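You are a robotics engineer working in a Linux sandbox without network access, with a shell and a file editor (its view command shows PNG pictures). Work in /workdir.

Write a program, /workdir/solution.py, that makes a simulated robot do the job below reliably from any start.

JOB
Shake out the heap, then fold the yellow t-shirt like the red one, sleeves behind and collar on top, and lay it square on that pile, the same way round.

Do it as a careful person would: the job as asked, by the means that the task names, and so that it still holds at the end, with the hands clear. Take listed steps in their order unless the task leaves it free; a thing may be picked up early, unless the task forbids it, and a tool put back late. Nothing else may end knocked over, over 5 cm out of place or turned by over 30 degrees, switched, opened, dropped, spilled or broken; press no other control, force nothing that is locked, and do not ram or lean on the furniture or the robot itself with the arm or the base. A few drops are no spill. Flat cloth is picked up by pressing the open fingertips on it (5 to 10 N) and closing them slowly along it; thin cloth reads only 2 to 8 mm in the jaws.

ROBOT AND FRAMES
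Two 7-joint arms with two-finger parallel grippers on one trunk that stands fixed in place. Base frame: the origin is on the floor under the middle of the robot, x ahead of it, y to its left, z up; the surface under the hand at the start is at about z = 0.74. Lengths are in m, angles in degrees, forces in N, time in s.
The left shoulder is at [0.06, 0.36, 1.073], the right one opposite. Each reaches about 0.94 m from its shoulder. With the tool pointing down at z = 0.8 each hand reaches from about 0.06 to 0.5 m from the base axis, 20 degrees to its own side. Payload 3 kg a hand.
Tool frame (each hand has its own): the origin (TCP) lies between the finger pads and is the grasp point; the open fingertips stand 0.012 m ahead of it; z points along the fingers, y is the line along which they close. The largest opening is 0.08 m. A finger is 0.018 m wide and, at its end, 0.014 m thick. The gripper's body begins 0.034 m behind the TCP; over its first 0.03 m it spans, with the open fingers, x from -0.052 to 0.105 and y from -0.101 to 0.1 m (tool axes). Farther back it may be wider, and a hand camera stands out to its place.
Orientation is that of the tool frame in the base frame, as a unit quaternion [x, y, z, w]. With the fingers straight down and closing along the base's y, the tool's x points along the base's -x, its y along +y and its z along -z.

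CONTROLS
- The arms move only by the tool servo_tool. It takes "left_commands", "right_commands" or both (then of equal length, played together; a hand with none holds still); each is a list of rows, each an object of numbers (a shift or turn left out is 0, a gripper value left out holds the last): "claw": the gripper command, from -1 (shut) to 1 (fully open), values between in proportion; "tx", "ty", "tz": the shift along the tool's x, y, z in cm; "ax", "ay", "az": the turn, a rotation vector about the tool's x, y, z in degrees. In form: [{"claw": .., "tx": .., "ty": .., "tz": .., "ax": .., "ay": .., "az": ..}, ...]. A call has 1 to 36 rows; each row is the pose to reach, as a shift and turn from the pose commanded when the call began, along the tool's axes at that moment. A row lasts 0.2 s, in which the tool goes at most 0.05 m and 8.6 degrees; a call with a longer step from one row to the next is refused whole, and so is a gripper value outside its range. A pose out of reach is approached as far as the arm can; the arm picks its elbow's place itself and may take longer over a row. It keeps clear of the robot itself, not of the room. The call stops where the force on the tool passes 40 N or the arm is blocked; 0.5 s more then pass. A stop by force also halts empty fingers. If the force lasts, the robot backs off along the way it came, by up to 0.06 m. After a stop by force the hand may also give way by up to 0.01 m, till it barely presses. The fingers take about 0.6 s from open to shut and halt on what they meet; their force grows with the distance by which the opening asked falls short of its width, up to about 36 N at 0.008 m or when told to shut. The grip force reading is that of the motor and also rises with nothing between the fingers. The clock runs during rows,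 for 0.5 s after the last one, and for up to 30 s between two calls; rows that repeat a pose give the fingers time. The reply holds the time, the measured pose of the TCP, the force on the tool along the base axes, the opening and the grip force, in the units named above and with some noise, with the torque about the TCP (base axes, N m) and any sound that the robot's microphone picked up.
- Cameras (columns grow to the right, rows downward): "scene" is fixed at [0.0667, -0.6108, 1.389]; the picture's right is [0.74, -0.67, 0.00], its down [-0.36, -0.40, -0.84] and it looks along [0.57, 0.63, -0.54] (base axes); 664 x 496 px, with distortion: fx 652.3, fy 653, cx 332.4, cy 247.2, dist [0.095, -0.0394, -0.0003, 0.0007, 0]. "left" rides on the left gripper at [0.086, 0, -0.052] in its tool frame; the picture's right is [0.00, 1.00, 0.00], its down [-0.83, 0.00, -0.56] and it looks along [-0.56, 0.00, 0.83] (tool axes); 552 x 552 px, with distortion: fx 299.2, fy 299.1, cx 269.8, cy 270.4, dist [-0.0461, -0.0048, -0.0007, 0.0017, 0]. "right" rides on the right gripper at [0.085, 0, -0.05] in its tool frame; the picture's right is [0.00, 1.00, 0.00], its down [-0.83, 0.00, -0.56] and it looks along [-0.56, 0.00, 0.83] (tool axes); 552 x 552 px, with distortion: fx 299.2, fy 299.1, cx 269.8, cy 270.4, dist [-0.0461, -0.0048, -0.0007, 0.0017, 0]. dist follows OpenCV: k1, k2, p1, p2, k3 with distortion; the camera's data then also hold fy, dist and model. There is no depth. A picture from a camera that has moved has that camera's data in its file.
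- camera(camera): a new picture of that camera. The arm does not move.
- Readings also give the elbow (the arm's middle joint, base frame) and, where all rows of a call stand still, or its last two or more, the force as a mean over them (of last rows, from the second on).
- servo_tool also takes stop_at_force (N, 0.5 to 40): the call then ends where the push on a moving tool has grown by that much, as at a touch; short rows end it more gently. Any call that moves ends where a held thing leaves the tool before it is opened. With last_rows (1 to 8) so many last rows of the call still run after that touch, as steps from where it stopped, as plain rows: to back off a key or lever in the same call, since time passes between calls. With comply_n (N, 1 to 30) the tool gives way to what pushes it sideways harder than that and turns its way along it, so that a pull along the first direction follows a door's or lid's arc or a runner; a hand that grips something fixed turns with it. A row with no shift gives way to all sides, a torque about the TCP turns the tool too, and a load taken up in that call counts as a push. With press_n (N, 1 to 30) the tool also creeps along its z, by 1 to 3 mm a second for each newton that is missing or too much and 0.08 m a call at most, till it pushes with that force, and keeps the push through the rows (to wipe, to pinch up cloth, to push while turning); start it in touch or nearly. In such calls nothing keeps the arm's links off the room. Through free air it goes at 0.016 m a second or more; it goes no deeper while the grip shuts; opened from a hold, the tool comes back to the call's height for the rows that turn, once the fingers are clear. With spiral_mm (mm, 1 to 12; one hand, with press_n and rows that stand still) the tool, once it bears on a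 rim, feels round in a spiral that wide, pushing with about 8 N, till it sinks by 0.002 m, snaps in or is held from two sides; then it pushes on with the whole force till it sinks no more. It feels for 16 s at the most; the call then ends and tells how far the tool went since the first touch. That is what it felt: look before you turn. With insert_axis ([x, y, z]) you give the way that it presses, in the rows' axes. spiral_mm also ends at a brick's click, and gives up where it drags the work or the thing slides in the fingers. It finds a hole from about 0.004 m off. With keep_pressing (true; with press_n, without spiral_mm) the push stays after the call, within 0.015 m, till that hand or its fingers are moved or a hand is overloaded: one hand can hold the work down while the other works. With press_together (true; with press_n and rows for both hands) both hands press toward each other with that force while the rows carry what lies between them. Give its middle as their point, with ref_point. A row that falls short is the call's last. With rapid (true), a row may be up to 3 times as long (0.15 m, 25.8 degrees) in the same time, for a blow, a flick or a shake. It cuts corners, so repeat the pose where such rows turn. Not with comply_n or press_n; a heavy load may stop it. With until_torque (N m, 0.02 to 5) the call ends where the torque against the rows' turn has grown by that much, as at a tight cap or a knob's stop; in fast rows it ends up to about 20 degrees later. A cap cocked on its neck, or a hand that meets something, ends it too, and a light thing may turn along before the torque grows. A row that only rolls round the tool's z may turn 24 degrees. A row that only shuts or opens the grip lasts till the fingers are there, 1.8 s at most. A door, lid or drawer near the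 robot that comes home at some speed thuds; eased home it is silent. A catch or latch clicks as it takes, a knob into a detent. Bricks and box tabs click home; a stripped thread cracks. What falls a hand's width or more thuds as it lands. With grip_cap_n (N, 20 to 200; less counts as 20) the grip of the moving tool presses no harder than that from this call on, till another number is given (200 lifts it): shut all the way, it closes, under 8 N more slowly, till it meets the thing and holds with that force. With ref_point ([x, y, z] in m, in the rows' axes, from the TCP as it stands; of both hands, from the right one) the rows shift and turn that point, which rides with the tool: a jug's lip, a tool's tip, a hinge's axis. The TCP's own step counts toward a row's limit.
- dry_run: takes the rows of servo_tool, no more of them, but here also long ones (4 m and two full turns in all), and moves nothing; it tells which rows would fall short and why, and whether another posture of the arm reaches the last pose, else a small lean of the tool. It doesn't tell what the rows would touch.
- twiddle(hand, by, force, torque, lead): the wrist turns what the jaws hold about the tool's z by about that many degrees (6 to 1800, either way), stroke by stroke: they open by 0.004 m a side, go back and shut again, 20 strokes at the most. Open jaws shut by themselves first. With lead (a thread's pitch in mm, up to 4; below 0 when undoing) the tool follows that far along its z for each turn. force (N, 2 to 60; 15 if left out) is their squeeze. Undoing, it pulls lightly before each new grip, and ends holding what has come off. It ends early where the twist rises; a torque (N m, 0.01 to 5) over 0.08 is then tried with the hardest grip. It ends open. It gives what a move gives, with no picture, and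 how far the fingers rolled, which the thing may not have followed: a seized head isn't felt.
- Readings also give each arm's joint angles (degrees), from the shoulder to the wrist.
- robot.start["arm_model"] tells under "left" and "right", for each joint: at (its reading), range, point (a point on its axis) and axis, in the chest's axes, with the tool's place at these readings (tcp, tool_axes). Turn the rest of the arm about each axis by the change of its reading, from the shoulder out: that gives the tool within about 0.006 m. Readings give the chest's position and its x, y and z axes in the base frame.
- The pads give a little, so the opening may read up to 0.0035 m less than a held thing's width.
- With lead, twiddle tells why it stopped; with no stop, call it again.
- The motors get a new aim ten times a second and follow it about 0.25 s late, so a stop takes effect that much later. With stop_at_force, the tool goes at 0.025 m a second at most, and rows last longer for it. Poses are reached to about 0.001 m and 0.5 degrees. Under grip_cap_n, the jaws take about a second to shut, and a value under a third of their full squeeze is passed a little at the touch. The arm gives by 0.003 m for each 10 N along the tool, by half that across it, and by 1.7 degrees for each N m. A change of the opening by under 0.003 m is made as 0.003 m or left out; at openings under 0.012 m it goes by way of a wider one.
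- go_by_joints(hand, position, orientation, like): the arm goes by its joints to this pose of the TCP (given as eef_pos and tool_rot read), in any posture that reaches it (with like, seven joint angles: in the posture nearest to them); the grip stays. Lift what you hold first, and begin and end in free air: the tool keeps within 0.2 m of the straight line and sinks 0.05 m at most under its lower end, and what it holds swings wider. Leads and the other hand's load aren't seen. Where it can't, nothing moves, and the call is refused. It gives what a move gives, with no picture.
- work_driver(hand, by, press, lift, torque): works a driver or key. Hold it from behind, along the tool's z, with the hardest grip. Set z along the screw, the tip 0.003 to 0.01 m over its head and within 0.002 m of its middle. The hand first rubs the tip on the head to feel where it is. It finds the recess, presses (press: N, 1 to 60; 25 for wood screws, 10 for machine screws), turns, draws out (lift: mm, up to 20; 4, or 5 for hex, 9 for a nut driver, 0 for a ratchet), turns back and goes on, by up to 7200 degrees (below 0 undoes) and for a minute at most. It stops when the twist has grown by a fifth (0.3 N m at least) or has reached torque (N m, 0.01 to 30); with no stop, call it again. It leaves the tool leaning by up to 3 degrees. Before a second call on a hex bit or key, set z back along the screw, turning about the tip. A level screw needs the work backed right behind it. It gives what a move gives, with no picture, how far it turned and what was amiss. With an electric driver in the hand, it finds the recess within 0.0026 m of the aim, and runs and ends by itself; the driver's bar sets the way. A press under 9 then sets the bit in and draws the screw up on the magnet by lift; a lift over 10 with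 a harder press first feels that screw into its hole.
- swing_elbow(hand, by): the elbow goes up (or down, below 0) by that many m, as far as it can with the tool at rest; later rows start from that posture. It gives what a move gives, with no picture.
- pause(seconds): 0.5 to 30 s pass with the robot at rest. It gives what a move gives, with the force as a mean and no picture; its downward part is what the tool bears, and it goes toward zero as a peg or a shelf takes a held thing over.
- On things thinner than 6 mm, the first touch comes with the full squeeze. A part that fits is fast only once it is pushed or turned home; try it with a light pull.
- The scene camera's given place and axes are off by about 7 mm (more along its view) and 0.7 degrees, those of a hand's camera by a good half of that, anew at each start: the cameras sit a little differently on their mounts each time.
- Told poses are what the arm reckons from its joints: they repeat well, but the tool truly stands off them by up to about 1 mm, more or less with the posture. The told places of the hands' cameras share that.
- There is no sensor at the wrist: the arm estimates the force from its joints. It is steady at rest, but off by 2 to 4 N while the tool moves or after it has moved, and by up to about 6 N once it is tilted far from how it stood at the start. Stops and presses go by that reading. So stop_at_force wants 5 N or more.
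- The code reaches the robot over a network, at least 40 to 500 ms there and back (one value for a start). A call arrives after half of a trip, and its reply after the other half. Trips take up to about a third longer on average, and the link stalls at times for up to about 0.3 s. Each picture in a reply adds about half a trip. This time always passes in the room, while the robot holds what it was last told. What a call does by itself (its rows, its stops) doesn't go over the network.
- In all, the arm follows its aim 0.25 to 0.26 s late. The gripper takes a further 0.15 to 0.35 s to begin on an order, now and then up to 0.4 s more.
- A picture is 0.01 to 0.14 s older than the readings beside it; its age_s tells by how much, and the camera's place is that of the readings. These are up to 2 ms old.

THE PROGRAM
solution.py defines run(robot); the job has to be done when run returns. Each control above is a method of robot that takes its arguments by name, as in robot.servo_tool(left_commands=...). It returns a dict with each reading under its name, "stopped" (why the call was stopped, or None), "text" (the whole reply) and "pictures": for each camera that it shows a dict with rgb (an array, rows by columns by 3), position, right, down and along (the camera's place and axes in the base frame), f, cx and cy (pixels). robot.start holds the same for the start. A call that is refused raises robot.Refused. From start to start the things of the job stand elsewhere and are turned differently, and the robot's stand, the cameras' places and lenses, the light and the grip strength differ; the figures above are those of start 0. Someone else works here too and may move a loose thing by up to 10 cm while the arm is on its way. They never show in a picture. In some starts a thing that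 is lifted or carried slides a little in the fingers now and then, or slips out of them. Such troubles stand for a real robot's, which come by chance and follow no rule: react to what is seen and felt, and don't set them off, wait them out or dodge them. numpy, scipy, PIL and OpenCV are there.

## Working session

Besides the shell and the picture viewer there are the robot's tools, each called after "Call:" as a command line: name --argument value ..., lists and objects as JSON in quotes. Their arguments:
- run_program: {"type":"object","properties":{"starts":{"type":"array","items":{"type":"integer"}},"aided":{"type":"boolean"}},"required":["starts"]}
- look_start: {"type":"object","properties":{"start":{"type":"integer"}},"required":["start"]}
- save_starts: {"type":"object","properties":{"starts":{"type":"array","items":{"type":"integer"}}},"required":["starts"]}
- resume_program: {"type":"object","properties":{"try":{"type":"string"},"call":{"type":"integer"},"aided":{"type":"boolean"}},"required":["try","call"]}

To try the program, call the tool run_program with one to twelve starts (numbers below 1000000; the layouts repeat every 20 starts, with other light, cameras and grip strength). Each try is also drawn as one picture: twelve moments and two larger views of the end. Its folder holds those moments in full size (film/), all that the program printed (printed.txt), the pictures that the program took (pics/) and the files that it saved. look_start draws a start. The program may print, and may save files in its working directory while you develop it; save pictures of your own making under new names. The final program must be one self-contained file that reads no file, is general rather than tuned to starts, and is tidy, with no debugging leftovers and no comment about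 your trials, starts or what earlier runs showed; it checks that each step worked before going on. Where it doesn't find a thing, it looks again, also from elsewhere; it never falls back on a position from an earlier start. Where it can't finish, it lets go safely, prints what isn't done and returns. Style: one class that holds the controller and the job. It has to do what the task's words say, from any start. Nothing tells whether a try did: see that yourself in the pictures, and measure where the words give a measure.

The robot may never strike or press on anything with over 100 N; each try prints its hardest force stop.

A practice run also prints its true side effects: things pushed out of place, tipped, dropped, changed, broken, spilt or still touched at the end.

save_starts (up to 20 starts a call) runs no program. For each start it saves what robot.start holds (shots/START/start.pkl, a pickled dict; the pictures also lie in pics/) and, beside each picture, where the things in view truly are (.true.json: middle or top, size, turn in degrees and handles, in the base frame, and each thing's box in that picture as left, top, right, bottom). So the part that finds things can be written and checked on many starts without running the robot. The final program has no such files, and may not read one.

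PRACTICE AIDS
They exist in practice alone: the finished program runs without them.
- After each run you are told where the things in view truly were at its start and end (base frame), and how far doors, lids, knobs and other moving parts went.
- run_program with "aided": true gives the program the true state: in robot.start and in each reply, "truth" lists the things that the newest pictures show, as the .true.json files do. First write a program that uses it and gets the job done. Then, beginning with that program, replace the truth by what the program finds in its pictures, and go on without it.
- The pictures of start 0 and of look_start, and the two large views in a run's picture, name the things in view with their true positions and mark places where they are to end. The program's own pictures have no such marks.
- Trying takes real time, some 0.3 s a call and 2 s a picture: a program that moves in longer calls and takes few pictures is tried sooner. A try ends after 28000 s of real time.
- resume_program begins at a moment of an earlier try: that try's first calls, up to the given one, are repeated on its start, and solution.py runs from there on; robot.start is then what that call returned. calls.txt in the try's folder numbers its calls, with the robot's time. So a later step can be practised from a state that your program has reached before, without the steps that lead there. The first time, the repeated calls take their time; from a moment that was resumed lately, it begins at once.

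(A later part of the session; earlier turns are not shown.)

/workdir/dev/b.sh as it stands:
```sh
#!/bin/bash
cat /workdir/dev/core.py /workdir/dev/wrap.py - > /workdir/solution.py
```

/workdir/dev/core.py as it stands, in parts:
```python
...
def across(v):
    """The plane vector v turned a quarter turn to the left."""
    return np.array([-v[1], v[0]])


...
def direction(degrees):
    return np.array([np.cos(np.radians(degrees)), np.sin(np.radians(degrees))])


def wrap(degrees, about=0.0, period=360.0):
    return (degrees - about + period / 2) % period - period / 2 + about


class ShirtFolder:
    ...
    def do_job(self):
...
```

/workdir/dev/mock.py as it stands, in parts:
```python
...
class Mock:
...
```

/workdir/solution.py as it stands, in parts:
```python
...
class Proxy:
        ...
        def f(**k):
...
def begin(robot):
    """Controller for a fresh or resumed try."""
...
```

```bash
        ok = self.carry(hands, np.linspace([*start, 0.12, line], [x, y, 0.43, 90.0], 4), span - 0.005, step=0.08, settle=0)
        if ok and len(hands) == 2:
            span = self.pull_taut((x, y, 0.43, 90.0))
        ok = ok and self.carry(hands, [(x, y, z, 90.0) for z in (0.51, 0.40, 0.51, 0.40, 0.45)], span, step=0.14, settle=0)
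        if lay == "inward":
            wipe = (0.0, 0.0)
            stations = [(self.near + ahead, y, z, 90.0) for ahead, z in ((0.43, 0.43), (0.42, 0.37), (0.13, 0.07), (0.06, 0.03))]
        elif lay == "outward":
            wipe, first = (0.03, 0.0), max(self.near - 0.06, 0.23)
            stations = [(first, y, 0.41, 90.0), (first, y, 0.33, 90.0),
                        (self.near + 0.315, y, 0.07, 90.0), (self.near + 0.415, y, 0.024, 90.0)]
        else:
            wipe, x = (0.0, 0.03), min(self.near + 0.24, 0.56)
            stations = [*np.linspace([x, y, 0.45, 90.0], [x, -0.24, 0.42, 180.0], 4),
                        (x, -0.09, 0.08, 180.0), (x, 0.0, 0.024, 180.0)]
        if not (ok and self.carry(hands, stations, span, step=0.07)):
            self.put_down()
            return None
        released = [self.place(h)[:2] for h in hands]
        self.let_go(hands, wipe, 0.04)
        return released

    def can_take(self, hand, point):
        inside = self.near + 0.012 < point[0] < self.far - 0.1
        clear = point[1] > self.middle - (0.24 if point[0] > self.near + 0.25 else 0.36)
        return inside and clear and self.lean_to_reach(hand, self.over(point, 0.014), most=18) is not None

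    def share_out(self, pair, line=90.0):
        """Give each hand one of two corners, so that from right to left they lie about along line; None if out of reach."""
        points = sorted((corner["at"] + 0.021 * corner["inward"] for corner in pair), key=lambda at: -at @ direction(line))
        for left, right in (points, points[::-1]):
            if (norm(left - right) > 0.16 and abs(wrap(heading(left - right) - 90.0)) < 120.0
                    and self.can_take("left", left) and self.can_take("right", right)):
                return {"left": left, "right": right}
        return None

    def guess_grips(self, corners, released):
        """Corners that are likely to open the cloth: far apart, and one of them far from where it was held last."""
        def promise(pair):
            hung = max(abs(corner["at"][0] - released[0][0]) for corner in pair) if released else 0.0
            return norm(pair[0]["at"] - pair[1]["at"]) + 0.05 * sum(corner["sharp"] for corner in pair) + 2.0 * hung

        pairs = sorted(((a, b) for i, a in enumerate(corners) for b in corners[:i]), key=promise, reverse=True)
        return next(filter(None, map(self.share_out, pairs[:4])), None)

    def single_grip(self, mask, corners):
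        """The most outlying corner that a hand can take, or else the cloth's nearest part."""
        points = self.grid[mask]
        centre = points.mean(0)
        spots = [corner["at"] + 0.021 * corner["inward"] for corner in corners]
        spots.sort(key=lambda at: -norm(at - centre))
        spots.append(points[np.argmin(np.linalg.norm(points - (self.near + 0.2, self.middle), axis=1))])
        for at in spots:
            hand = "left" if at[1] > self.middle else "right"
            if self.can_take(hand, at):
                return {hand: at}
        raise RuntimeError("the yellow shirt is out of reach")

    def lay_flat(self):
        """Spread the shirt till it lies flat on its front, the collar toward the robot."""
        released, last, misses = None, "inward", 0
        for _ in range(16):
            picture, mask = self.see_shirt()
            shirt = self.flat_shirt(mask)
            if shirt:
                neck = shirt["neck"] + 0.05 * shirt["axis"]
                if self.neckline(self.look(neck, 0.26), shirt["neck"], shirt["axis"], 0.005) < 0.04:
                    return shirt
                released = [shirt["neck"] + shirt["length"] * shirt["axis"] + side * across(shirt["axis"])
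                            for side in (0.16, -0.16)]
            corners = self.corners(mask)
            hem = self.find_hem(picture, mask, corners)
            if not hem and (shirt or last != "inward"):
                hem = [max(corners, key=lambda corner: 0.03 * corner["sharp"] - norm(corner["at"] - at)) for at in released]
                if max(norm(corner["at"] - at) for corner, at in zip(hem, released)) > 0.06:
                    hem = None
            points = hem and self.share_out(hem, 0.0 if last == "sideways" else 90.0)
            lay = "inward" if not points else "sideways" if shirt else "outward"
            points = points or self.guess_grips(corners, released)
            if not points or misses > 2:
                points, lay = self.single_grip(mask, corners), "inward"
            try:
                result = self.spread(points, mask, lay)
            except RuntimeError:
                result = None
            if result:
                released, last, misses = result, lay, 0
            else:
                misses += 1
        raise RuntimeError("the shirt does not come to lie flat")

    # ----------------------------------------------------------------- folding

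    def flap(self, folds, mask, inset, rise, end, lean=0.0, thickness=0.005):
        """Carry edges of the cloth in an arc to their targets. folds: hand -> (edge, target, yaw)."""
        opening = inset + 0.005
        ways, grips = {}, {}
        for hand, (edge, target, yaw) in folds.items():
            way, radius = unit(target - edge), norm(target - edge) / 2 - inset
            grips[hand] = self.edge_grip(edge, way, inset, opening, yaw, (0.0, -SIDE[hand] * lean))
            ways[hand] = [dict(at=self.over((edge + target) / 2 - way * radius * direction(angle)[0],
                                            0.016 + end * angle / 180 + rise * radius * direction(angle)[1]),
                               lean=grips[hand]["lean"]) for angle in range(30, 181, 30)]
        if self.pinch(grips, mask, opening, thickness):
            self.go(ways, step=0.045 if len(folds) == 2 else 0.03)
            if not all(self.holds(h) for h in folds):
                raise RuntimeError("the cloth slipped out of the fingers")
            self.let_go(folds, 0.04 * way, 0.03)

    def fold_sides(self, shirt):
        """Fold both sides in over the back, first at the hem and then at the sleeves."""
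        neck, axis = shirt["neck"], shirt["axis"]
        half = self.pile_size[1] / 2 + 0.006
        for stations, aim in (([shirt["length"] - 0.032], shirt["length"] - 0.032), (np.linspace(0.10, 0.13, 4), 0.105)):
            for _ in range(4):
                _, mask = self.see_shirt()
                if norm(np.mean(self.neck_points(mask, neck, axis), axis=0) - neck) > 0.025:
                    raise RuntimeError("the shirt has shifted")
                limits = self.sides(mask, neck, axis, stations)
                reach = {"left": limits[:, 1], "right": -limits[:, 0]}
                hands = [h for h in HANDS if reach[h].max() > half + 0.045]
                if not hands:
                    break
                for hand in hands:
                    out, width = SIDE[hand] * across(axis), reach[hand].max() - 0.003
                    edge = neck + stations[reach[hand].argmax()] * axis + width * out
                    target = neck + aim * axis + (2 * half + 0.013 - width) * out
                    self.flap({hand: (edge, target, heading(axis))}, mask, 0.03, 0.85, 0.012)
            else:
                raise RuntimeError("the sides do not stay folded")

    def like_pile(self, shape, slack):
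        """Whether a folded shape has about the pile's width all along."""
        excess = shape["widths"] - self.pile_size[1]
        return -0.008 - slack < np.median(excess) < 0.03 + slack and np.ptp(excess) < 0.03 + slack

    def fold_across(self, slack):
        """Carry the collar end over the hem, which brings the front up."""
        for _ in range(4):
            picture, mask = self.see_shirt(0.012)
            shape = self.oblong(mask)
            if not self.like_pile(shape, slack):
                raise RuntimeError("the fold is not as wide as the pile")
            if shape["length"] < 0.39:
                return self.check_packet(picture, slack)
            axis = direction(shape["heading"])
            half = shape["length"] / 2 * axis
            folds = {h: (shape["centre"] - half + 0.015 * axis + SIDE[h] * 0.072 * across(axis),
                         shape["centre"] + half + 0.022 * axis + SIDE[h] * 0.074 * across(axis),
                         shape["heading"] - SIDE[h] * 90.0) for h in HANDS}
            self.flap(folds, mask, 0.036, 0.6, 0.018, lean=11.0, thickness=0.008)
        raise RuntimeError("the collar end cannot be picked up")

    def check_packet(self, picture, slack):
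        """Measure the folded shirt, and make sure that it has the pile's size and shows its collar."""
        height = PACKET_HEIGHT + PILE_HEIGHT * self.stacked
        mask = self.shirt_mask(picture, height)
        packet = self.oblong(mask)
        if not (self.like_pile(packet, slack) and -0.01 - slack < packet["length"] - self.pile_size[0] < 0.035 + slack):
            raise RuntimeError("the folded shirt has not the size of the pile")
        down = -direction(packet["heading"])
        neck = np.mean(self.neck_points(mask, packet["centre"], down), axis=0)
        packet["collar"] = self.neckline(picture, neck, down, height)
        return packet

    # ---------------------------------------------------------------- stacking

    def push_pose(self, centre, angle, side, gap, height):
        """The right hand with its open fingertips beside the pile, to push it to the left (1) or the right (-1)."""
        way, lean = side * across(direction(angle)), 12.0 if side > 0 else 27.0
        cos, sin = direction(lean)
        behind = self.pile_size[1] / 2 + 0.01 + gap + 0.009 * cos + 0.012 * sin
        return dict(at=self.over(centre - behind * way, height + 0.012 * cos + 0.009 * sin),
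                    yaw=angle - side * 90.0, lean=lean * way, claw=OPEN)

    def push_pile(self, mask, goal, angle):
        """Steer the pile to a place, always pushing square to its side."""
        (start, turned), side = self.pile, np.sign(goal[1] - self.pile[0][1])
        ends = sorted([(start[1], start[0], turned), (goal[1], goal[0], angle)])
        y, x, angles = np.transpose(ends)
        course = CubicHermiteSpline(y, x, -np.tan(np.radians(angles)))
        poses = [(np.array([course(at), at]), -np.degrees(np.arctan(course(at, 1))))
                 for at in np.linspace(start[1], goal[1], 2 + int(abs(goal[1] - start[1]) / 0.04))]
        self.go({"right": [self.push_pose(*poses[0], side, 0.025, height) for height in (0.18, 0.075)]})
        if self.agreement("right", mask, *self.pile_top(), start, 0.15) < 0.75:
            return
        if self.move({"right": [self.push_pose(*poses[0], side, gap, 0.002) for gap in (0.025, 0.008)]}, step=0.018, settle=0):
            self.move({"right": [self.push_pose(*pose, side, 0.0, 0.002) for pose in poses[1:]]}, step=0.016)
        back = np.r_[-side * across(direction(self.yaw["right"] + side * 90.0)), 0.0]
        self.pile = (self.place("right")[:2] - 0.11 * back[:2], angle)
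        self.go({"right": [dict(at=self.place("right") + 0.02 * back + [0, 0, 0.01]),
                           dict(at=self.place("right") + 0.03 * back + [0, 0, 0.15])]}, step=0.048, settle=0)

    def slide_pile(self, goal, angle, tolerance, run_up):
        """Slide the pile to a place; where it is too near to be steered, it is first backed off by run_up."""
        for _ in range(8):
            picture, mask = self.see_pile()
            miss, turn = np.abs(goal - self.pile[0]), abs(angle - self.pile[1])
            if miss.max() < tolerance and turn < 300.0 * tolerance:
                return picture
            if miss[1] > 3.0 * miss[0] + 0.005 * turn:
                self.push_pile(mask, goal, angle)
            else:
                self.push_pile(mask, goal + (0.0, run_up), angle)
        raise RuntimeError("the pile does not slide to its place")

    def fetch_pile(self, packet):
        """Slide the pile in front of the folded shirt, where both hands reach it."""
        self.see_pile()
        self.home = self.pile
        axis = direction(packet["heading"])
        self.slide_pile(packet["centre"] - (packet["length"] / 2 + 0.165) * axis, packet["heading"], 0.022, -0.22)

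    def return_pile(self):
        if self.home:
            self.slide_pile(*self.home, 0.025, 0.22)
            self.home = None

    def stack(self):
        """Take the folded shirt by the corners of its fold and draw it onto the pile."""
        for _ in range(3):
            picture, mask = self.see_shirt(0.015)
            packet = self.oblong(mask)
            axis = direction(packet["heading"])
            fold = packet["centre"] - packet["length"] / 2 * axis
            grips = {h: self.edge_grip(fold + SIDE[h] * 0.072 * across(axis), axis, 0.028, 0.036,
                                       packet["heading"] - SIDE[h] * 90.0, (0.0, -SIDE[h] * 11.0)) for h in HANDS}
            if self.pinch(grips, mask, 0.036, 0.012):
                break
        else:
            raise RuntimeError("the folded shirt cannot be picked up")
        pile = self.oblong(self.largest(self.colours(picture, PILE_HEIGHT)["red"] & self.on_table, 5))
        way = direction(pile["heading"])
        end = pile["centre"] - (packet["length"] / 2 - 0.014) * way
        half = norm(self.place("left") - self.place("right")) / 2 + 0.002
        self.go({h: [dict(at=self.place(h) + [0.0, 0.0, 0.05]), dict(at=self.place(h) + [-0.02, 0.0, 0.085])]
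                 + [dict(at=self.over(end + ahead * way + SIDE[h] * half * across(way), PILE_HEIGHT + height),
                         yaw=pile["heading"] - SIDE[h] * 90.0, lean=grips[h]["lean"])
                    for ahead, height in ((0.10, 0.065), (0.042, 0.05), (0.0, 0.026))] for h in HANDS}, step=0.03)
        self.let_go(HANDS, opening=0.04)
        self.stacked = True
        return pile

    def check_stack(self, pile, slack):
        packet = self.check_packet(self.look(pile["centre"], 0.36), slack)
        if np.abs(packet["centre"] - pile["centre"]).max() > 0.018 + slack or abs(packet["heading"] - pile["heading"]) > 8:
            raise RuntimeError("the shirt does not lie square on the pile")

    # --------------------------------------------------------------------- job

    def do_job(self):
        try:
            self.survey()
            self.see_pile()
            shirt = self.lay_flat()
            self.fold_sides(shirt)
            packet = self.fold_across(0.02)
            self.fetch_pile(packet)
            self.check_stack(self.stack(), 0.02)
            self.return_pile()
            print("Done: the yellow t-shirt lies folded on the pile.")
        except (RuntimeError, self.robot.Refused) as trouble:
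            self.put_down()
            print("Not done:", trouble)
        self.move({h: [dict(at=self.place(h) + [0, 0, 0.03]), self.rest(h)] for h in HANDS})


def run(robot):
    ShirtFolder(robot).do_job()
EOF
cat > dev/wrap.py <<'EOF'

import time, pickle, traceback, inspect
LOG = open('log.txt', 'w')
def log(*a): print(*a, file=LOG, flush=True)
def short(v):
    if isinstance(v, dict): return '{' + ' '.join(f'{k}={short(x)}' for k, x in v.items() if k not in ('rgb', 'inward', 'index')) + '}' if 'rgb' not in v else 'pic'
    if isinstance(v, np.ndarray): return 'mask' if v.size > 40 else str(np.round(v, 3).tolist()).replace(' ', '')
    if isinstance(v, (list, tuple)): return '[' + ','.join(map(short, v)) + ']'
    if isinstance(v, float): return f'{v:.3f}'
    return str(v)
class Proxy:
    def __init__(s, r):
        s.r = r; s.start = r.start; s.Refused = r.Refused; s.t0 = time.time(); s.truth = r.start.get('truth'); s.n = 0; s.shots = []
    def shirt(s):
        for o in (s.truth or []):
            if 'yellow' in o['name']: return o
    def __getattr__(s, name):
        def f(**k):
            who = [fr.function for fr in inspect.stack(0)[1:12] if fr.function not in ('play', 'move', 'go', 'picture', 'carry', 'run', '<module>', '<genexpr>', 'traced', 'overview', 'do_job', '_run_code', '_run_module_as_main')][:3]
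            try: rep = getattr(s.r, name)(**k)
            except s.r.Refused as e: log('REFUSED', who, e); raise
            s.n += 1
            if rep.get('truth'): s.truth = rep['truth']
            if name == 'camera':
                c = k['camera']; o = s.shirt()
                s.shots.append(dict(n=s.n, cam=c, who=who, pic={a: b for a, b in rep['pictures'][c].items() if a != 'rgb'}, truth=s.truth))
                pickle.dump(s.shots, open('shots.pkl', 'wb'))
                log(s.n, 'CAM', len(s.shots), c, '/'.join(who), *([o['lies_open'], 'top', o['top_z'], o['own_corners'], o['neck']] if o else []))
            elif 'time' in rep:
                odd = [l[:200] for l in rep['text'].split('\n') if any(w in l for w in ('reach', 'sound', 'short', 'left the', 'thud'))]
                log(s.n, '/'.join(who), f"t={rep['time']} r={time.time()-s.t0:.0f}", *[f"{h[0].upper()}{np.round(rep[h+'_eef_pos'],3).tolist()} F{rep[h+'_contact_force']} g{rep[h+'_finger_gap']*1000:.1f}".replace(', ', ',') for h in HANDS if name != 'servo_tool' or h + '_commands' in k], ('STOP ' + rep['stopped'][:130]) if rep['stopped'] else '', *odd)
            return rep
        return f
def trace(name):
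    g = getattr(ShirtFolder, name)
    def traced(self, *a, **k):
        try: r = g(self, *a, **k)
        except RuntimeError as e: log('  !', name, e); raise
        log('  =', name, short([x for x in a if isinstance(x, str)] or ''), short(r)); return r
    setattr(ShirtFolder, name, traced)
for _n in 'survey oblong agreement find_hem flat_shirt neckline spread pull_taut lay_flat fold_sides fold_across fetch_pile stack check_stack return_pile check_packet'.split():
    if hasattr(ShirtFolder, _n): trace(_n)
def begin(robot):
    """Controller for a fresh or resumed try."""
    st = robot.start
    if 'arm_model' not in st:
        st['arm_model'] = {h: dict(point=[[0.06, 0.36 * SIDE[h], 0.0]]) for h in HANDS}
    st.setdefault('chest position', [0, 0, 1.073])
    px = Proxy(robot); f = ShirtFolder(px)
    for h in HANDS:
        f.read_attitude(h, [np.r_[f.place(h), -SIDE[h] * 60.0, 0, 0]])
    return px, f
def run(robot):
    px, f = begin(robot); f.do_job()
EOF
dev/b.sh </dev/null; python3 - <<'EOF'
import sys,pickle,os; sys.path.insert(0,'/workdir/dev')
import numpy as np, geo
os.chdir('/tmp'); exec(open('/workdir/solution.py').read())
class R: start=pickle.load(open('/workdir/shots/0/start.pkl','rb'))
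f=ShirtFolder(R)
# attitude read-back
for yaw,lean in [(30,(0,0)),(-100,(10,-20)),(170,(-15,0))]:
    f.state['left_tool_rot']=f.attitude(yaw,lean).as_quat(); f.read_attitude('left',[np.r_[f.place('left'),yaw,0,0]]); print(f.yaw['left'],f.lean['left'])
for p,near,mid in [('007_start0/pics/004',.322,-.045),('007_start0/pics/017',.322,-.045),('007_start0/pics/029',.322,-.045),('007_start17/pics/029',.35,-.05),('007_start7/pics/030',.316,-.14),('007_start19/pics/030',.316,-.14),('007_start4/pics/054',.316,-.1),('007_start1/pics/036',.31,-.03),('007_start1/pics/048',.31,-.03),('007_start17/pics/053',.36,-.05),('007_start4/pics/016',.316,-.1),('014_start0/pics/068',.322,-.045)]:
    pic=geo.load('/workdir/runs/'+p+'_right.png'); x=f.grid[...,0]
    f.near,f.middle,f.far=near,mid,near+.57; f.on_table=(x>near-0.07)&(x<f.far-.01)&(f.grid[...,1]<0.26)
    m=f.shirt_mask(pic,0.005); c=f.corners(m); s=f.flat_shirt(m)
    print(p,short(s),s and f.neckline(pic,s['neck'],s['axis'],0.005),'hem',short(f.find_hem(pic,m,c)),'guess',short(f.guess_grips(c,None)))
f.pile_size=(0.206,0.17); print(short(f.check_packet(pic,0.02)))
pic=geo.load('/workdir/runs/016_start0/pics/077_right.png'); print(short(f.oblong(f.largest(f.colours(pic,PILE_HEIGHT)['red'],5))))
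f.stacked=True; print(short(f.check_packet(geo.load('/workdir/runs/016_start0/pics/090_right.png'),0.02)))
EOF
```

```text
30.0 [0. 0.]
-100.0 [ 10. -20.]
170.0 [-1.50000000e+01  2.01073705e-16]
007_start0/pics/004 None None hem None guess {left=[0.479,-0.05] right=[0.584,-0.219]}
007_start0/pics/017 None None hem [{at=[0.648,-0.222] sharp=0.678},{at=[0.676,0.09] sharp=0.648}] guess {left=[0.396,0.178] right=[0.635,-0.205]}
007_start0/pics/029 {neck=[0.338,-0.056] axis=[0.999,0.036] length=0.429} 0.01527547836303711 hem [{at=[0.77,-0.194] sharp=0.582},{at=[0.76,0.12] sharp=0.648}] guess {left=[0.748,0.103] right=[0.417,-0.222]}
007_start17/pics/029 {neck=[0.346,-0.049] axis=[1.0,0.002] length=0.432} 0.01247549057006836 hem None guess {left=[0.424,0.129] right=[0.762,-0.194]}
007_start7/pics/030 {neck=[0.334,-0.129] axis=[0.999,-0.046] length=0.434} 0.09541940689086914 hem [{at=[0.762,-0.31] sharp=0.736},{at=[0.776,0.002] sharp=0.618}] guess {left=[0.433,0.057] right=[0.748,-0.295]}
007_start19/pics/030 {neck=[0.335,-0.145] axis=[1.0,0.027] length=0.425} 0.08769083023071289 hem None guess {left=[0.425,0.047] right=[0.748,-0.283]}
007_start4/pics/054 {neck=[0.325,-0.073] axis=[0.995,-0.1] length=0.432} 0.10800838470458984 hem [{at=[0.744,-0.272] sharp=0.707},{at=[0.766,0.02] sharp=0.454}] guess {left=[0.422,0.1] right=[0.73,-0.256]}
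007_start1/pics/036 None None hem [{at=[0.348,0.13] sharp=0.707},{at=[0.362,-0.202] sharp=0.669}] guess {left=[0.36,0.113] right=[0.659,-0.232]}
007_start1/pics/048 None None hem None guess {left=[0.742,0.173] right=[0.53,-0.207]}
007_start17/pics/053 None None hem [{at=[0.766,0.176] sharp=0.843},{at=[0.512,0.04] sharp=0.559}] guess {left=[0.761,0.155] right=[0.567,-0.254]}
007_start4/pics/016 None None hem [{at=[0.66,-0.252] sharp=0.648},{at=[0.684,0.022] sharp=0.677}] guess {left=[0.369,0.027] right=[0.648,-0.235]}
014_start0/pics/068 None None hem None guess {left=[0.761,0.048] right=[0.594,-0.132]}
{centre=[0.676,-0.041] heading=2.147 length=0.215 widths=[0.204,0.202,0.202,0.202,0.204,0.202,0.202,0.2,0.198,0.198,0.196,0.194,0.194,0.194,0.194] collar=0.087}
{centre=[0.408,-0.048] heading=3.437 length=0.206 widths=[0.159,0.159,0.159,0.161,0.162,0.163,0.165,0.165,0.165,0.167,0.167,0.167,0.167,0.167,0.169]}
{centre=[0.419,-0.043] heading=2.594 length=0.203 widths=[0.194,0.194,0.196,0.196,0.196,0.196,0.198,0.198,0.198,0.2,0.2,0.204,0.206,0.205,0.208] collar=0.161}
```

```bash
cd /workdir; sed -i 's/half = self.pile_size\[1\] \/ 2 + 0.006/half = self.pile_size[1] \/ 2 + 0.008/; s/behind = self.pile_size\[1\] \/ 2 + 0.01 + gap/behind = self.pile_size[1] \/ 2 + 0.011 + gap/' dev/core.py; dev/b.sh </dev/null; cat > dev/mock2.py <<'EOF'
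"""Scripted world: polygons change as the program acts; checks for Python errors, row limits and reach."""
import sys,os,numpy as np,cv2
sys.path.insert(0,'/workdir/dev')
from mock import Mock
os.makedirs('/tmp/mock',exist_ok=True); os.chdir('/tmp/mock')
exec(compile(open('/workdir/solution.py').read(),'solution.py','exec'))
near,left=float(sys.argv[1]),float(sys.argv[2]); mid=min(left-.235,0)
m=Mock(0); W=dict(stage=0,pile=np.array([near+.165,float(sys.argv[3])]),h=10.)
def draw():
    t=np.full((1200,1600,3),120,np.uint8)
    def poly(P,c,th=0):
        P=np.array([[(0.6-y)*1000,(1.2-x)*1000] for x,y in P]).astype('i4')
        cv2.polylines(t,[P],False,c,th) if th else cv2.fillPoly(t,[P],c)
    poly([(near,left),(near+.57,left),(near+.57,-1),(near,-1)],(100,160,120))
    u=direction(W['h']); v=across(u); k=.9
    poly([W['pile']+a*.103*k*u+b*.083*k*v for a,b in((1,1),(1,-1),(-1,-1),(-1,1))],(200,70,60))
    Y=(230,180,50); D=(150,110,30); N=np.array([near+.01,mid]); s=W['stage']
    def sym(half): poly([N+p for p in half+[(a,-b) for a,b in half[::-1]]],Y)
    if s==0: poly([(.45,-.05),(.62,-.12),(.58,-.24),(.44,-.15)],Y)
    elif s==1: sym([(.03,.22),(.1,.16),(.33,.16)]); poly([N+(.315,.16),N+(.315,-.16)],D,2)
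    elif s in(2,4):
        sym([(.012,.03),(0,.053),(.05,.16),(.105,.2),(.175,.16),(.43,.16)])
        if s==2: poly([N+(.07-.065*(1-np.cos(a)),.06*np.sin(a)) for a in np.linspace(-1.2,1.2,20)],D,2)
    elif s==3: x=min(near+.24,.56); poly([(x-.16,.02),(x+.16,.02),(x+.16,-.2),(x-.2,-.25)],Y)
    elif s in(5,6): sym([(.012,.03),(0,.053),(.05,.16),(.105,.2),(.175,.16),(.43,.09)]) if s==6 else sym([(.012,.03),(0,.053),(.05,.16),(.105,.2),(.175,.16),(.43,.16)])
    elif s in(7,8): sym([(.012,.03),(0,.053),(.02,.09),(.43,.09)])
    elif s==9: sym([(.23,.09),(.43,.09),(.45,.053),(.44,.03)])
    else: poly([W['pile']+a*.108*k*u+b*.09*k*v for a,b in((1,1),(1,-1),(-1,-1),(-1,1))],Y)
    m.tex=t
draw(); px,f=begin(m)
lg=f.let_go
def let_go(*a,**k): lg(*a,**k); W['stage']+=1; draw()
f.let_go=let_go; f.agreement=lambda *a:1.0
pp=f.push_pile
def push(mask,goal,angle): pp(mask,goal,angle); W['pile']=np.array(goal); W['h']=angle; draw()
f.push_pile=push
f.do_job(); print('stage',W['stage'],'time',m.t,'worst',m.worst,'closest',m.close)
EOF
python3 dev/mock2.py 0.256 0.216 -0.6; python3 dev/mock2.py 0.362 0.262 -0.47; python3 dev/mock2.py 0.316 0.162 -0.56;  grep -v "^[0-9]" /tmp/mock/log.txt | cut -c1-200
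```

```text
Not done: the pile is not in sight
stage 9 time 173.49999999999903 worst 0.683726257355193 closest 0.14358961929652392
Not done: the pile is not in sight
stage 0 time 12.599999999999993 worst 0.6180648812467681 closest 0.5534615930667638
Not done: the pile is not in sight
stage 0 time 12.799999999999994 worst 0.6180648812467681 closest 0.5534615930667638
  = survey  [0.316,0.892,0.166]
  = oblong  {centre=[0.476,-0.556] heading=9.978 length=0.170 widths=[0.135,0.135,0.135,0.135,0.135,0.135,0.134,0.135,0.135,0.135,0.135,0.135,0.135,0.136,0.135]}
  = oblong  {centre=[0.475,-0.559] heading=9.656 length=0.170 widths=[0.135,0.134,0.136,0.134,0.135,0.136,0.134,0.136,0.134,0.135,0.135,0.136,0.134,0.135,0.134]}
  = oblong  {centre=[0.475,-0.559] heading=10.005 length=0.170 widths=[0.135,0.135,0.133,0.135,0.134,0.135,0.135,0.135,0.135,0.135,0.135,0.136,0.135,0.136,0.135]}
  = oblong  {centre=[0.475,-0.559] heading=9.929 length=0.170 widths=[0.135,0.135,0.135,0.135,0.134,0.135,0.135,0.135,0.135,0.135,0.135,0.136,0.135,0.135,0.135]}
  = oblong  {centre=[0.475,-0.559] heading=10.119 length=0.170 widths=[0.134,0.135,0.133,0.135,0.134,0.135,0.135,0.135,0.135,0.135,0.135,0.136,0.135,0.135,0.135]}
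  = oblong  {centre=[0.475,-0.559] heading=10.064 length=0.170 widths=[0.134,0.135,0.134,0.135,0.134,0.135,0.135,0.135,0.135,0.135,0.135,0.136,0.135,0.135,0.135]}
```

```bash
cd /workdir; sed -i 's/k=\.9/k=1.1/' dev/mock2.py; python3 dev/mock2.py 0.256 0.216 -0.6; python3 dev/mock2.py 0.362 0.262 -0.47; python3 dev/mock2.py 0.316 0.162 -0.56;  grep -v "^[0-9]" /tmp/mock/log.txt | cut -c1-150
```

```text
Done: the yellow t-shirt lies folded on the pile.
stage 10 time 221.59999999999673 worst 0.683726257355193 closest 0.14341102353367488
Done: the yellow t-shirt lies folded on the pile.
stage 10 time 216.49999999999702 worst 0.7046787824460607 closest 0.14341102361528732
Done: the yellow t-shirt lies folded on the pile.
stage 10 time 218.4999999999969 worst 0.7046089021331139 closest 0.1434110236899313
  = survey  [0.316,0.892,0.166]
  = oblong  {centre=[0.476,-0.556] heading=9.926 length=0.207 widths=[0.165,0.165,0.166,0.165,0.165,0.165,0.165,0.166,0.165,0.165,0.165,0.166,0.166,0.
  = flat_shirt  None
  = find_hem  None
  = pull_taut  0.452
  = spread [inward] [[0.376,0.157],[0.376,-0.295]]
  = flat_shirt  None
  = find_hem  [{at=[0.658,-0.23] sharp=0.707},{at=[0.658,0.09] sharp=0.707}]
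  = pull_taut  0.450
  = spread [outward] [[0.731,0.156],[0.731,-0.294]]
  = flat_shirt  {neck=[0.332,-0.077] axis=[1.0,0.02] length=0.425}
  = neckline  0.458
  = find_hem  None
  = pull_taut  0.450
  = spread [sideways] [[0.331,0.0],[0.781,0.0]]
  = flat_shirt  None
  = find_hem  None
  = pull_taut  0.468
  = spread [inward] [[0.376,0.165],[0.376,-0.303]]
  = flat_shirt  {neck=[0.332,-0.077] axis=[1.0,0.02] length=0.425}
  = neckline  0.000
  = lay_flat  {neck=[0.332,-0.077] axis=[1.0,0.02] length=0.425}
  = fold_sides  None
  = oblong  {centre=[0.544,-0.071] heading=-0.042 length=0.420 widths=[0.174,0.178,0.176,0.178,0.174,0.176,0.176,0.178,0.176,0.176,0.176,0.176,0.176,0
  = oblong  {centre=[0.666,-0.071] heading=-0.105 length=0.216 widths=[0.178,0.176,0.178,0.176,0.174,0.176,0.176,0.176,0.178,0.176,0.174,0.176,0.174,0
  = oblong  {centre=[0.663,-0.072] heading=-0.000 length=0.210 widths=[0.172,0.172,0.172,0.172,0.172,0.172,0.172,0.172,0.172,0.172,0.172,0.172,0.172,0
  = neckline  0.000
  = check_packet  {centre=[0.663,-0.072] heading=-0.000 length=0.210 widths=[0.172,0.172,0.172,0.172,0.172,0.172,0.172,0.172,0.172,0.172,0.172,0.172,0
  = fold_across  {centre=[0.663,-0.072] heading=-0.000 length=0.210 widths=[0.172,0.172,0.172,0.172,0.172,0.172,0.172,0.172,0.172,0.172,0.172,0.172,0.
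  = oblong  {centre=[0.475,-0.559] heading=9.856 length=0.207 widths=[0.166,0.166,0.165,0.166,0.166,0.166,0.165,0.165,0.167,0.165,0.165,0.165,0.165,0.
  = oblong  {centre=[0.475,-0.559] heading=9.859 length=0.207 widths=[0.166,0.165,0.165,0.166,0.166,0.165,0.165,0.165,0.166,0.167,0.165,0.165,0.165,0.
  = oblong  {centre=[0.387,-0.071] heading=0.000 length=0.206 widths=[0.166,0.166,0.166,0.166,0.166,0.166,0.166,0.166,0.166,0.166,0.166,0.166,0.166,0.
  = fetch_pile  None
  = oblong  {centre=[0.665,-0.071] heading=-0.000 length=0.214 widths=[0.174,0.174,0.174,0.174,0.174,0.174,0.174,0.174,0.174,0.174,0.174,0.174,0.174,0
  = oblong  {centre=[0.399,-0.074] heading=-0.000 length=0.210 widths=[0.168,0.168,0.168,0.168,0.168,0.168,0.168,0.168,0.168,0.168,0.168,0.168,0.168,0
  = stack  {centre=[0.399,-0.074] heading=-0.000 length=0.210 widths=[0.168,0.168,0.168,0.168,0.168,0.168,0.168,0.168,0.168,0.168,0.168,0.168,0.168,0.
  = oblong  {centre=[0.386,-0.069] heading=0.000 length=0.204 widths=[0.17,0.17,0.17,0.17,0.17,0.17,0.17,0.17,0.17,0.17,0.17,0.17,0.17,0.17,0.17]}
  = neckline  0.000
  = check_packet  {centre=[0.386,-0.069] heading=0.000 length=0.204 widths=[0.17,0.17,0.17,0.17,0.17,0.17,0.17,0.17,0.17,0.17,0.17,0.17,0.17,0.17,0.17
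  = check_stack  None
  = oblong  {centre=[0.383,-0.071] heading=0.000 length=0.202 widths=[0.17,0.17,0.17,0.17,0.17,0.17,0.17,0.17,0.17,0.17,0.17,0.17,0.17,0.17,0.17]}
  = oblong  {centre=[0.466,-0.56] heading=9.895 length=0.207 widths=[0.171,0.169,0.171,0.171,0.171,0.17,0.169,0.171,0.171,0.171,0.169,0.17,0.171,0.171
  = return_pile  None
```

```bash
cd /workdir; python3 - <<'EOF'
s=open('dev/wrap.py').read()
s=s.replace("            s.n += 1\n","            s.n += 1\n            if rep.get('time', 0) > LIMIT: raise Late()\n")
s=s.replace("class Proxy:","LIMIT = 290\nclass Late(Exception): pass\nclass Proxy:")
s=s.replace("    px, f = begin(robot); f.do_job()\n","    px, f = begin(robot)\n    try: f.do_job()\n    except Late: print('dev time limit')\n")
open('dev/wrap.py','w').write(s)
EOF
dev/b.sh </dev/null
```

```text
(no output)
```

Call:
run_program --starts '[20,21,22,37,23,34,25,27,28,35,39,30]' --aided true

```text
start 20: the program ran to its end; ended at 162 s after 82 calls; force stops 0; side effects: none; picture: runs/020_start20/film.png
truly, at the start (base frame, m): yellow t-shirt middle [0.53, -0.131, 0.772], its own corners (two of the hem, then the upper outer ends) [[0.451, -0.136, 0.741], [0.523, -0.126, 0.741], [0.579, -0.229, 0.741], [0.475, -0.054, 0.741]], the middle of its top edge [0.614, -0.153, 0.745], 20% lying open; folded red t-shirt middle [0.483, -0.464, 0.771], turned -95.0 degrees; folded blue t-shirt middle [0.493, -0.466, 0.75], turned -98.0 degrees
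truly, at the end (base frame, m): yellow t-shirt middle [0.666, 0.0, 0.752], its own corners (two of the hem, then the upper outer ends) [[0.727, 0.047, 0.754], [0.733, -0.026, 0.751], [0.681, 0.032, 0.75], [0.708, -0.026, 0.754]], the middle of its top edge [0.774, -0.012, 0.742], 29% lying open; folded red t-shirt middle [0.483, -0.464, 0.771], turned -95.0 degrees; folded blue t-shirt middle [0.493, -0.466, 0.75], turned -98.0 degrees
Not done: the collar end cannot be picked up

start 21: the program ran to its end; ended at 173 s after 72 calls; force stops 0; side effects: none; picture: runs/020_start21/film.png
truly, at the start (base frame, m): yellow t-shirt middle [0.53, -0.08, 0.772], its own corners (two of the hem, then the upper outer ends) [[0.451, -0.085, 0.741], [0.523, -0.076, 0.741], [0.579, -0.179, 0.741], [0.475, -0.004, 0.741]], the middle of its top edge [0.614, -0.102, 0.745], 20% lying open; folded red t-shirt middle [0.473, -0.523, 0.771], turned -76.0 degrees; folded blue t-shirt middle [0.483, -0.511, 0.75], turned -79.0 degrees
truly, at the end (base frame, m): yellow t-shirt middle [0.676, 0.003, 0.753], its own corners (two of the hem, then the upper outer ends) [[0.742, 0.039, 0.749], [0.737, -0.028, 0.748], [0.73, -0.019, 0.753], [0.679, 0.033, 0.753]], the middle of its top edge [0.794, 0.014, 0.744], 31% lying open; folded red t-shirt middle [0.473, -0.523, 0.771], turned -76.0 degrees; folded blue t-shirt middle [0.483, -0.511, 0.75], turned -79.0 degrees
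Not done: the fold is not as wide as the pile

start 22: the program ran to its end; ended at 119 s after 60 calls; force stops 1, the hardest at 40 N; side effects: none; picture: runs/020_start22/film.png
truly, at the start (base frame, m): yellow t-shirt middle [0.48, -0.081, 0.772], its own corners (two of the hem, then the upper outer ends) [[0.401, -0.086, 0.741], [0.473, -0.076, 0.741], [0.529, -0.179, 0.741], [0.425, -0.004, 0.741]], the middle of its top edge [0.564, -0.103, 0.745], 20% lying open; folded red t-shirt middle [0.439, -0.422, 0.771], turned -76.0 degrees; folded blue t-shirt middle [0.449, -0.409, 0.75], turned -78.0 degrees
truly, at the end (base frame, m): yellow t-shirt middle [0.485, 0.002, 0.747], its own corners (two of the hem, then the upper outer ends) [[0.693, 0.039, 0.767], [0.696, -0.026, 0.762], [0.374, 0.02, 0.755], [0.387, -0.034, 0.752]], the middle of its top edge [0.287, -0.002, 0.742], 55% lying open; folded red t-shirt middle [0.439, -0.422, 0.771], turned -76.0 degrees; folded blue t-shirt middle [0.449, -0.409, 0.75], turned -78.0 degrees
Not done: a move was cut short

start 37: the program ran to its end; ended at 205 s after 92 calls; force stops 0; side effects: tee pile was pushed out of place; picture: runs/020_start37/film.png
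truly, at the start (base frame, m): yellow t-shirt middle [0.58, -0.131, 0.772], its own corners (two of the hem, then the upper outer ends) [[0.501, -0.136, 0.741], [0.573, -0.126, 0.741], [0.629, -0.229, 0.741], [0.525, -0.054, 0.741]], the middle of its top edge [0.664, -0.153, 0.745], 20% lying open; folded red t-shirt middle [0.517, -0.471, 0.771], turned -91.0 degrees; folded blue t-shirt middle [0.527, -0.469, 0.75], turned -93.0 degrees
truly, at the end (base frame, m): yellow t-shirt middle [0.65, -0.001, 0.753], its own corners (two of the hem, then the upper outer ends) [[0.736, 0.031, 0.749], [0.726, -0.052, 0.749], [0.651, -0.038, 0.745], [0.619, 0.049, 0.753]], the middle of its top edge [0.768, -0.004, 0.742], 30% lying open
Not done: a move was cut short

start 23: the program ran to its end; ended at 148 s after 68 calls; force stops 0; side effects: none; picture: runs/020_start23/film.png
truly, at the start (base frame, m): yellow t-shirt middle [0.48, -0.131, 0.772], its own corners (two of the hem, then the upper outer ends) [[0.401, -0.135, 0.741], [0.473, -0.126, 0.741], [0.53, -0.229, 0.741], [0.425, -0.054, 0.741]], the middle of its top edge [0.564, -0.152, 0.745], 20% lying open; light switch rocker middle [0.833, 0.1, 1.193], turned to 7.0 degrees (shut -7.0, open 7.0); folded red t-shirt middle [0.417, -0.557, 0.771], turned -100.0 degrees; folded blue t-shirt middle [0.426, -0.559, 0.75], turned -103.0 degrees; green washing tub middle [0.727, -0.562, 0.782], turned -89.0 degrees
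truly, at the end (base frame, m): yellow t-shirt middle [0.489, -0.006, 0.748], its own corners (two of the hem, then the upper outer ends) [[0.706, 0.059, 0.75], [0.685, -0.033, 0.753], [0.377, 0.021, 0.761], [0.396, -0.048, 0.754]], the middle of its top edge [0.296, -0.015, 0.742], 53% lying open; folded red t-shirt middle [0.417, -0.557, 0.771], turned -100.0 degrees; folded blue t-shirt middle [0.426, -0.559, 0.75], turned -103.0 degrees
truly, parts that move: light switch rocker turns from -7 (shut) to 7 (open) degrees: 7 at the start, 7 to 7 on the way, 7 at the end
Not done: a move was cut short

start 34: the program ran to its end; ended at 139 s after 67 calls; force stops 0; side effects: none; picture: runs/020_start34/film.png
truly, at the start (base frame, m): yellow t-shirt middle [0.48, -0.131, 0.772], its own corners (two of the hem, then the upper outer ends) [[0.401, -0.136, 0.741], [0.473, -0.126, 0.741], [0.529, -0.229, 0.741], [0.425, -0.054, 0.741]], the middle of its top edge [0.564, -0.153, 0.745], 20% lying open; folded red t-shirt middle [0.412, -0.573, 0.771], turned -99.0 degrees; green washing tub middle [0.719, -0.531, 0.782], turned -89.0 degrees; folded blue t-shirt middle [0.422, -0.576, 0.75], turned -101.0 degrees
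truly, at the end (base frame, m): yellow t-shirt middle [0.524, -0.005, 0.754], its own corners (two of the hem, then the upper outer ends) [[0.696, 0.035, 0.757], [0.707, -0.071, 0.762], [0.529, -0.054, 0.751], [0.5, 0.004, 0.755]], the middle of its top edge [0.449, -0.002, 0.769], 42% lying open; folded red t-shirt middle [0.412, -0.573, 0.771], turned -99.0 degrees; folded blue t-shirt middle [0.422, -0.576, 0.75], turned -101.0 degrees
truly, parts that move: light switch rocker turns from -7 (shut) to 7 (open) degrees: 7 at the start, 7 to 7 on the way, 7 at the end
Not done: a move was cut short

start 25: the program ran to its end; ended at 294 s after 127 calls; force stops 2, the hardest at 40 N; side effects: child tee is still touched; picture: runs/020_start25/film.png
truly, at the start (base frame, m): yellow t-shirt middle [0.474, -0.149, 0.772], its own corners (two of the hem, then the upper outer ends) [[0.553, -0.144, 0.741], [0.481, -0.154, 0.741], [0.425, -0.051, 0.741], [0.529, -0.226, 0.741]], the middle of its top edge [0.39, -0.127, 0.745], 20% lying open; folded red t-shirt middle [0.433, -0.584, 0.771], turned -68.0 degrees; folded blue t-shirt middle [0.441, -0.576, 0.75], turned -70.0 degrees
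truly, at the end (base frame, m): yellow t-shirt middle [0.458, 0.124, 0.905], its own corners (two of the hem, then the upper outer ends) [[0.432, 0.198, 0.837], [0.508, 0.0, 0.742], [0.365, 0.075, 0.741], [0.461, 0.162, 1.163]], the middle of its top edge [0.478, 0.108, 0.942], 17% lying open; folded red t-shirt middle [0.433, -0.584, 0.771], turned -68.0 degrees; folded blue t-shirt middle [0.441, -0.576, 0.75], turned -70.0 degrees
dev time limit

start 27: the program ran to its end; ended at 213 s after 97 calls; force stops 0; side effects: none; picture: runs/020_start27/film.png
truly, at the start (base frame, m): yellow t-shirt middle [0.524, -0.249, 0.772], its own corners (two of the hem, then the upper outer ends) [[0.603, -0.244, 0.741], [0.531, -0.254, 0.741], [0.475, -0.151, 0.741], [0.579, -0.326, 0.741]], the middle of its top edge [0.44, -0.227, 0.745], 20% lying open; folded red t-shirt middle [0.472, -0.563, 0.771], turned -98.0 degrees; folded blue t-shirt middle [0.482, -0.567, 0.75], turned -100.0 degrees
truly, at the end (base frame, m): yellow t-shirt middle [0.684, -0.064, 0.753], its own corners (two of the hem, then the upper outer ends) [[0.757, -0.025, 0.749], [0.761, -0.161, 0.747], [0.719, -0.054, 0.752], [0.701, -0.051, 0.745]], the middle of its top edge [0.79, -0.064, 0.742], 33% lying open; folded red t-shirt middle [0.472, -0.563, 0.771], turned -98.0 degrees; folded blue t-shirt middle [0.482, -0.567, 0.75], turned -100.0 degrees
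Not done: the fold is not as wide as the pile

start 28: the program ran to its end; ended at 146 s after 89 calls; force stops 0; side effects: none; picture: runs/020_start28/film.png
truly, at the start (base frame, m): yellow t-shirt middle [0.474, -0.199, 0.772], its own corners (two of the hem, then the upper outer ends) [[0.553, -0.194, 0.741], [0.481, -0.204, 0.741], [0.425, -0.101, 0.741], [0.529, -0.276, 0.741]], the middle of its top edge [0.39, -0.177, 0.745], 20% lying open; folded red t-shirt middle [0.414, -0.604, 0.771], turned -79.0 degrees; folded blue t-shirt middle [0.425, -0.592, 0.75], turned -82.0 degrees
truly, at the end (base frame, m): yellow t-shirt middle [0.512, -0.171, 0.771], its own corners (two of the hem, then the upper outer ends) [[0.565, -0.181, 0.742], [0.514, -0.142, 0.741], [0.461, -0.066, 0.762], [0.582, -0.233, 0.741]], the middle of its top edge [0.45, -0.168, 0.744], 19% lying open; folded red t-shirt middle [0.414, -0.604, 0.771], turned -79.0 degrees; folded blue t-shirt middle [0.425, -0.592, 0.75], turned -82.0 degrees
Not done: the shirt does not come to lie flat

start 35: the program ran to its end; ended at 249 s after 113 calls; force stops 6, the hardest at 196 N; side effects: none; picture: runs/020_start35/film.png
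truly, at the start (base frame, m): yellow t-shirt middle [0.474, -0.199, 0.772], its own corners (two of the hem, then the upper outer ends) [[0.553, -0.194, 0.741], [0.481, -0.204, 0.741], [0.425, -0.101, 0.741], [0.529, -0.276, 0.741]], the middle of its top edge [0.39, -0.177, 0.745], 20% lying open; folded red t-shirt middle [0.451, -0.628, 0.771], turned -89.0 degrees; folded blue t-shirt middle [0.461, -0.624, 0.75], turned -92.0 degrees; green washing tub middle [0.727, -0.6, 0.782], turned -87.0 degrees
truly, at the end (base frame, m): yellow t-shirt middle [0.486, -0.015, 0.746], its own corners (two of the hem, then the upper outer ends) [[0.703, 0.123, 0.755], [0.709, -0.139, 0.741], [0.354, -0.147, 0.744], [0.355, 0.149, 0.749]], the middle of its top edge [0.29, -0.026, 0.742], 84% lying open; folded red t-shirt middle [0.451, -0.628, 0.771], turned -89.0 degrees; folded blue t-shirt middle [0.461, -0.624, 0.75], turned -92.0 degrees
Not done: a move was cut short

start 39: the program ran to its end; ended at 91 s after 37 calls; force stops 1, the hardest at 40 N; side effects: child tee on the floor; picture: runs/020_start39/film.png
truly, at the start (base frame, m): yellow t-shirt middle [0.524, -0.199, 0.772], its own corners (two of the hem, then the upper outer ends) [[0.603, -0.194, 0.741], [0.531, -0.204, 0.741], [0.475, -0.101, 0.741], [0.579, -0.276, 0.741]], the middle of its top edge [0.44, -0.177, 0.745], 20% lying open; folded red t-shirt middle [0.482, -0.622, 0.771], turned -74.0 degrees; folded blue t-shirt middle [0.491, -0.61, 0.75], turned -77.0 degrees
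truly, at the end (base frame, m): yellow t-shirt middle [0.706, 0.284, 0.022], its own corners (two of the hem, then the upper outer ends) [[0.752, 0.24, 0.042], [0.766, 0.492, 0.007], [0.757, 0.305, 0.005], [0.562, 0.291, 0.001]], the middle of its top edge [0.757, 0.227, 0.002], 28% lying open; folded red t-shirt middle [0.482, -0.622, 0.771], turned -74.0 degrees; folded blue t-shirt middle [0.491, -0.61, 0.75], turned -77.0 degrees
Not done: the yellow shirt is out of reach

start 30: the program ran to its end; ended at 291 s after 131 calls; force stops 2, the hardest at 50 N; side effects: none; picture: runs/020_start30/film.png
truly, at the start (base frame, m): yellow t-shirt middle [0.474, -0.099, 0.772], its own corners (two of the hem, then the upper outer ends) [[0.553, -0.094, 0.741], [0.481, -0.104, 0.741], [0.425, -0.001, 0.741], [0.529, -0.176, 0.741]], the middle of its top edge [0.39, -0.077, 0.745], 20% lying open; folded red t-shirt middle [0.432, -0.51, 0.771], turned -79.0 degrees; folded blue t-shirt middle [0.443, -0.498, 0.75], turned -81.0 degrees
truly, at the end (base frame, m): yellow t-shirt middle [0.503, -0.165, 0.75], its own corners (two of the hem, then the upper outer ends) [[0.675, 0.014, 0.742], [0.379, 0.046, 0.745], [0.336, -0.304, 0.751], [0.65, -0.201, 0.741]], the middle of its top edge [0.486, -0.205, 0.742], 69% lying open; folded red t-shirt middle [0.432, -0.51, 0.771], turned -79.0 degrees; folded blue t-shirt middle [0.443, -0.498, 0.75], turned -81.0 degrees
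Not done: the shirt does not come to lie flat
dev time limit
```

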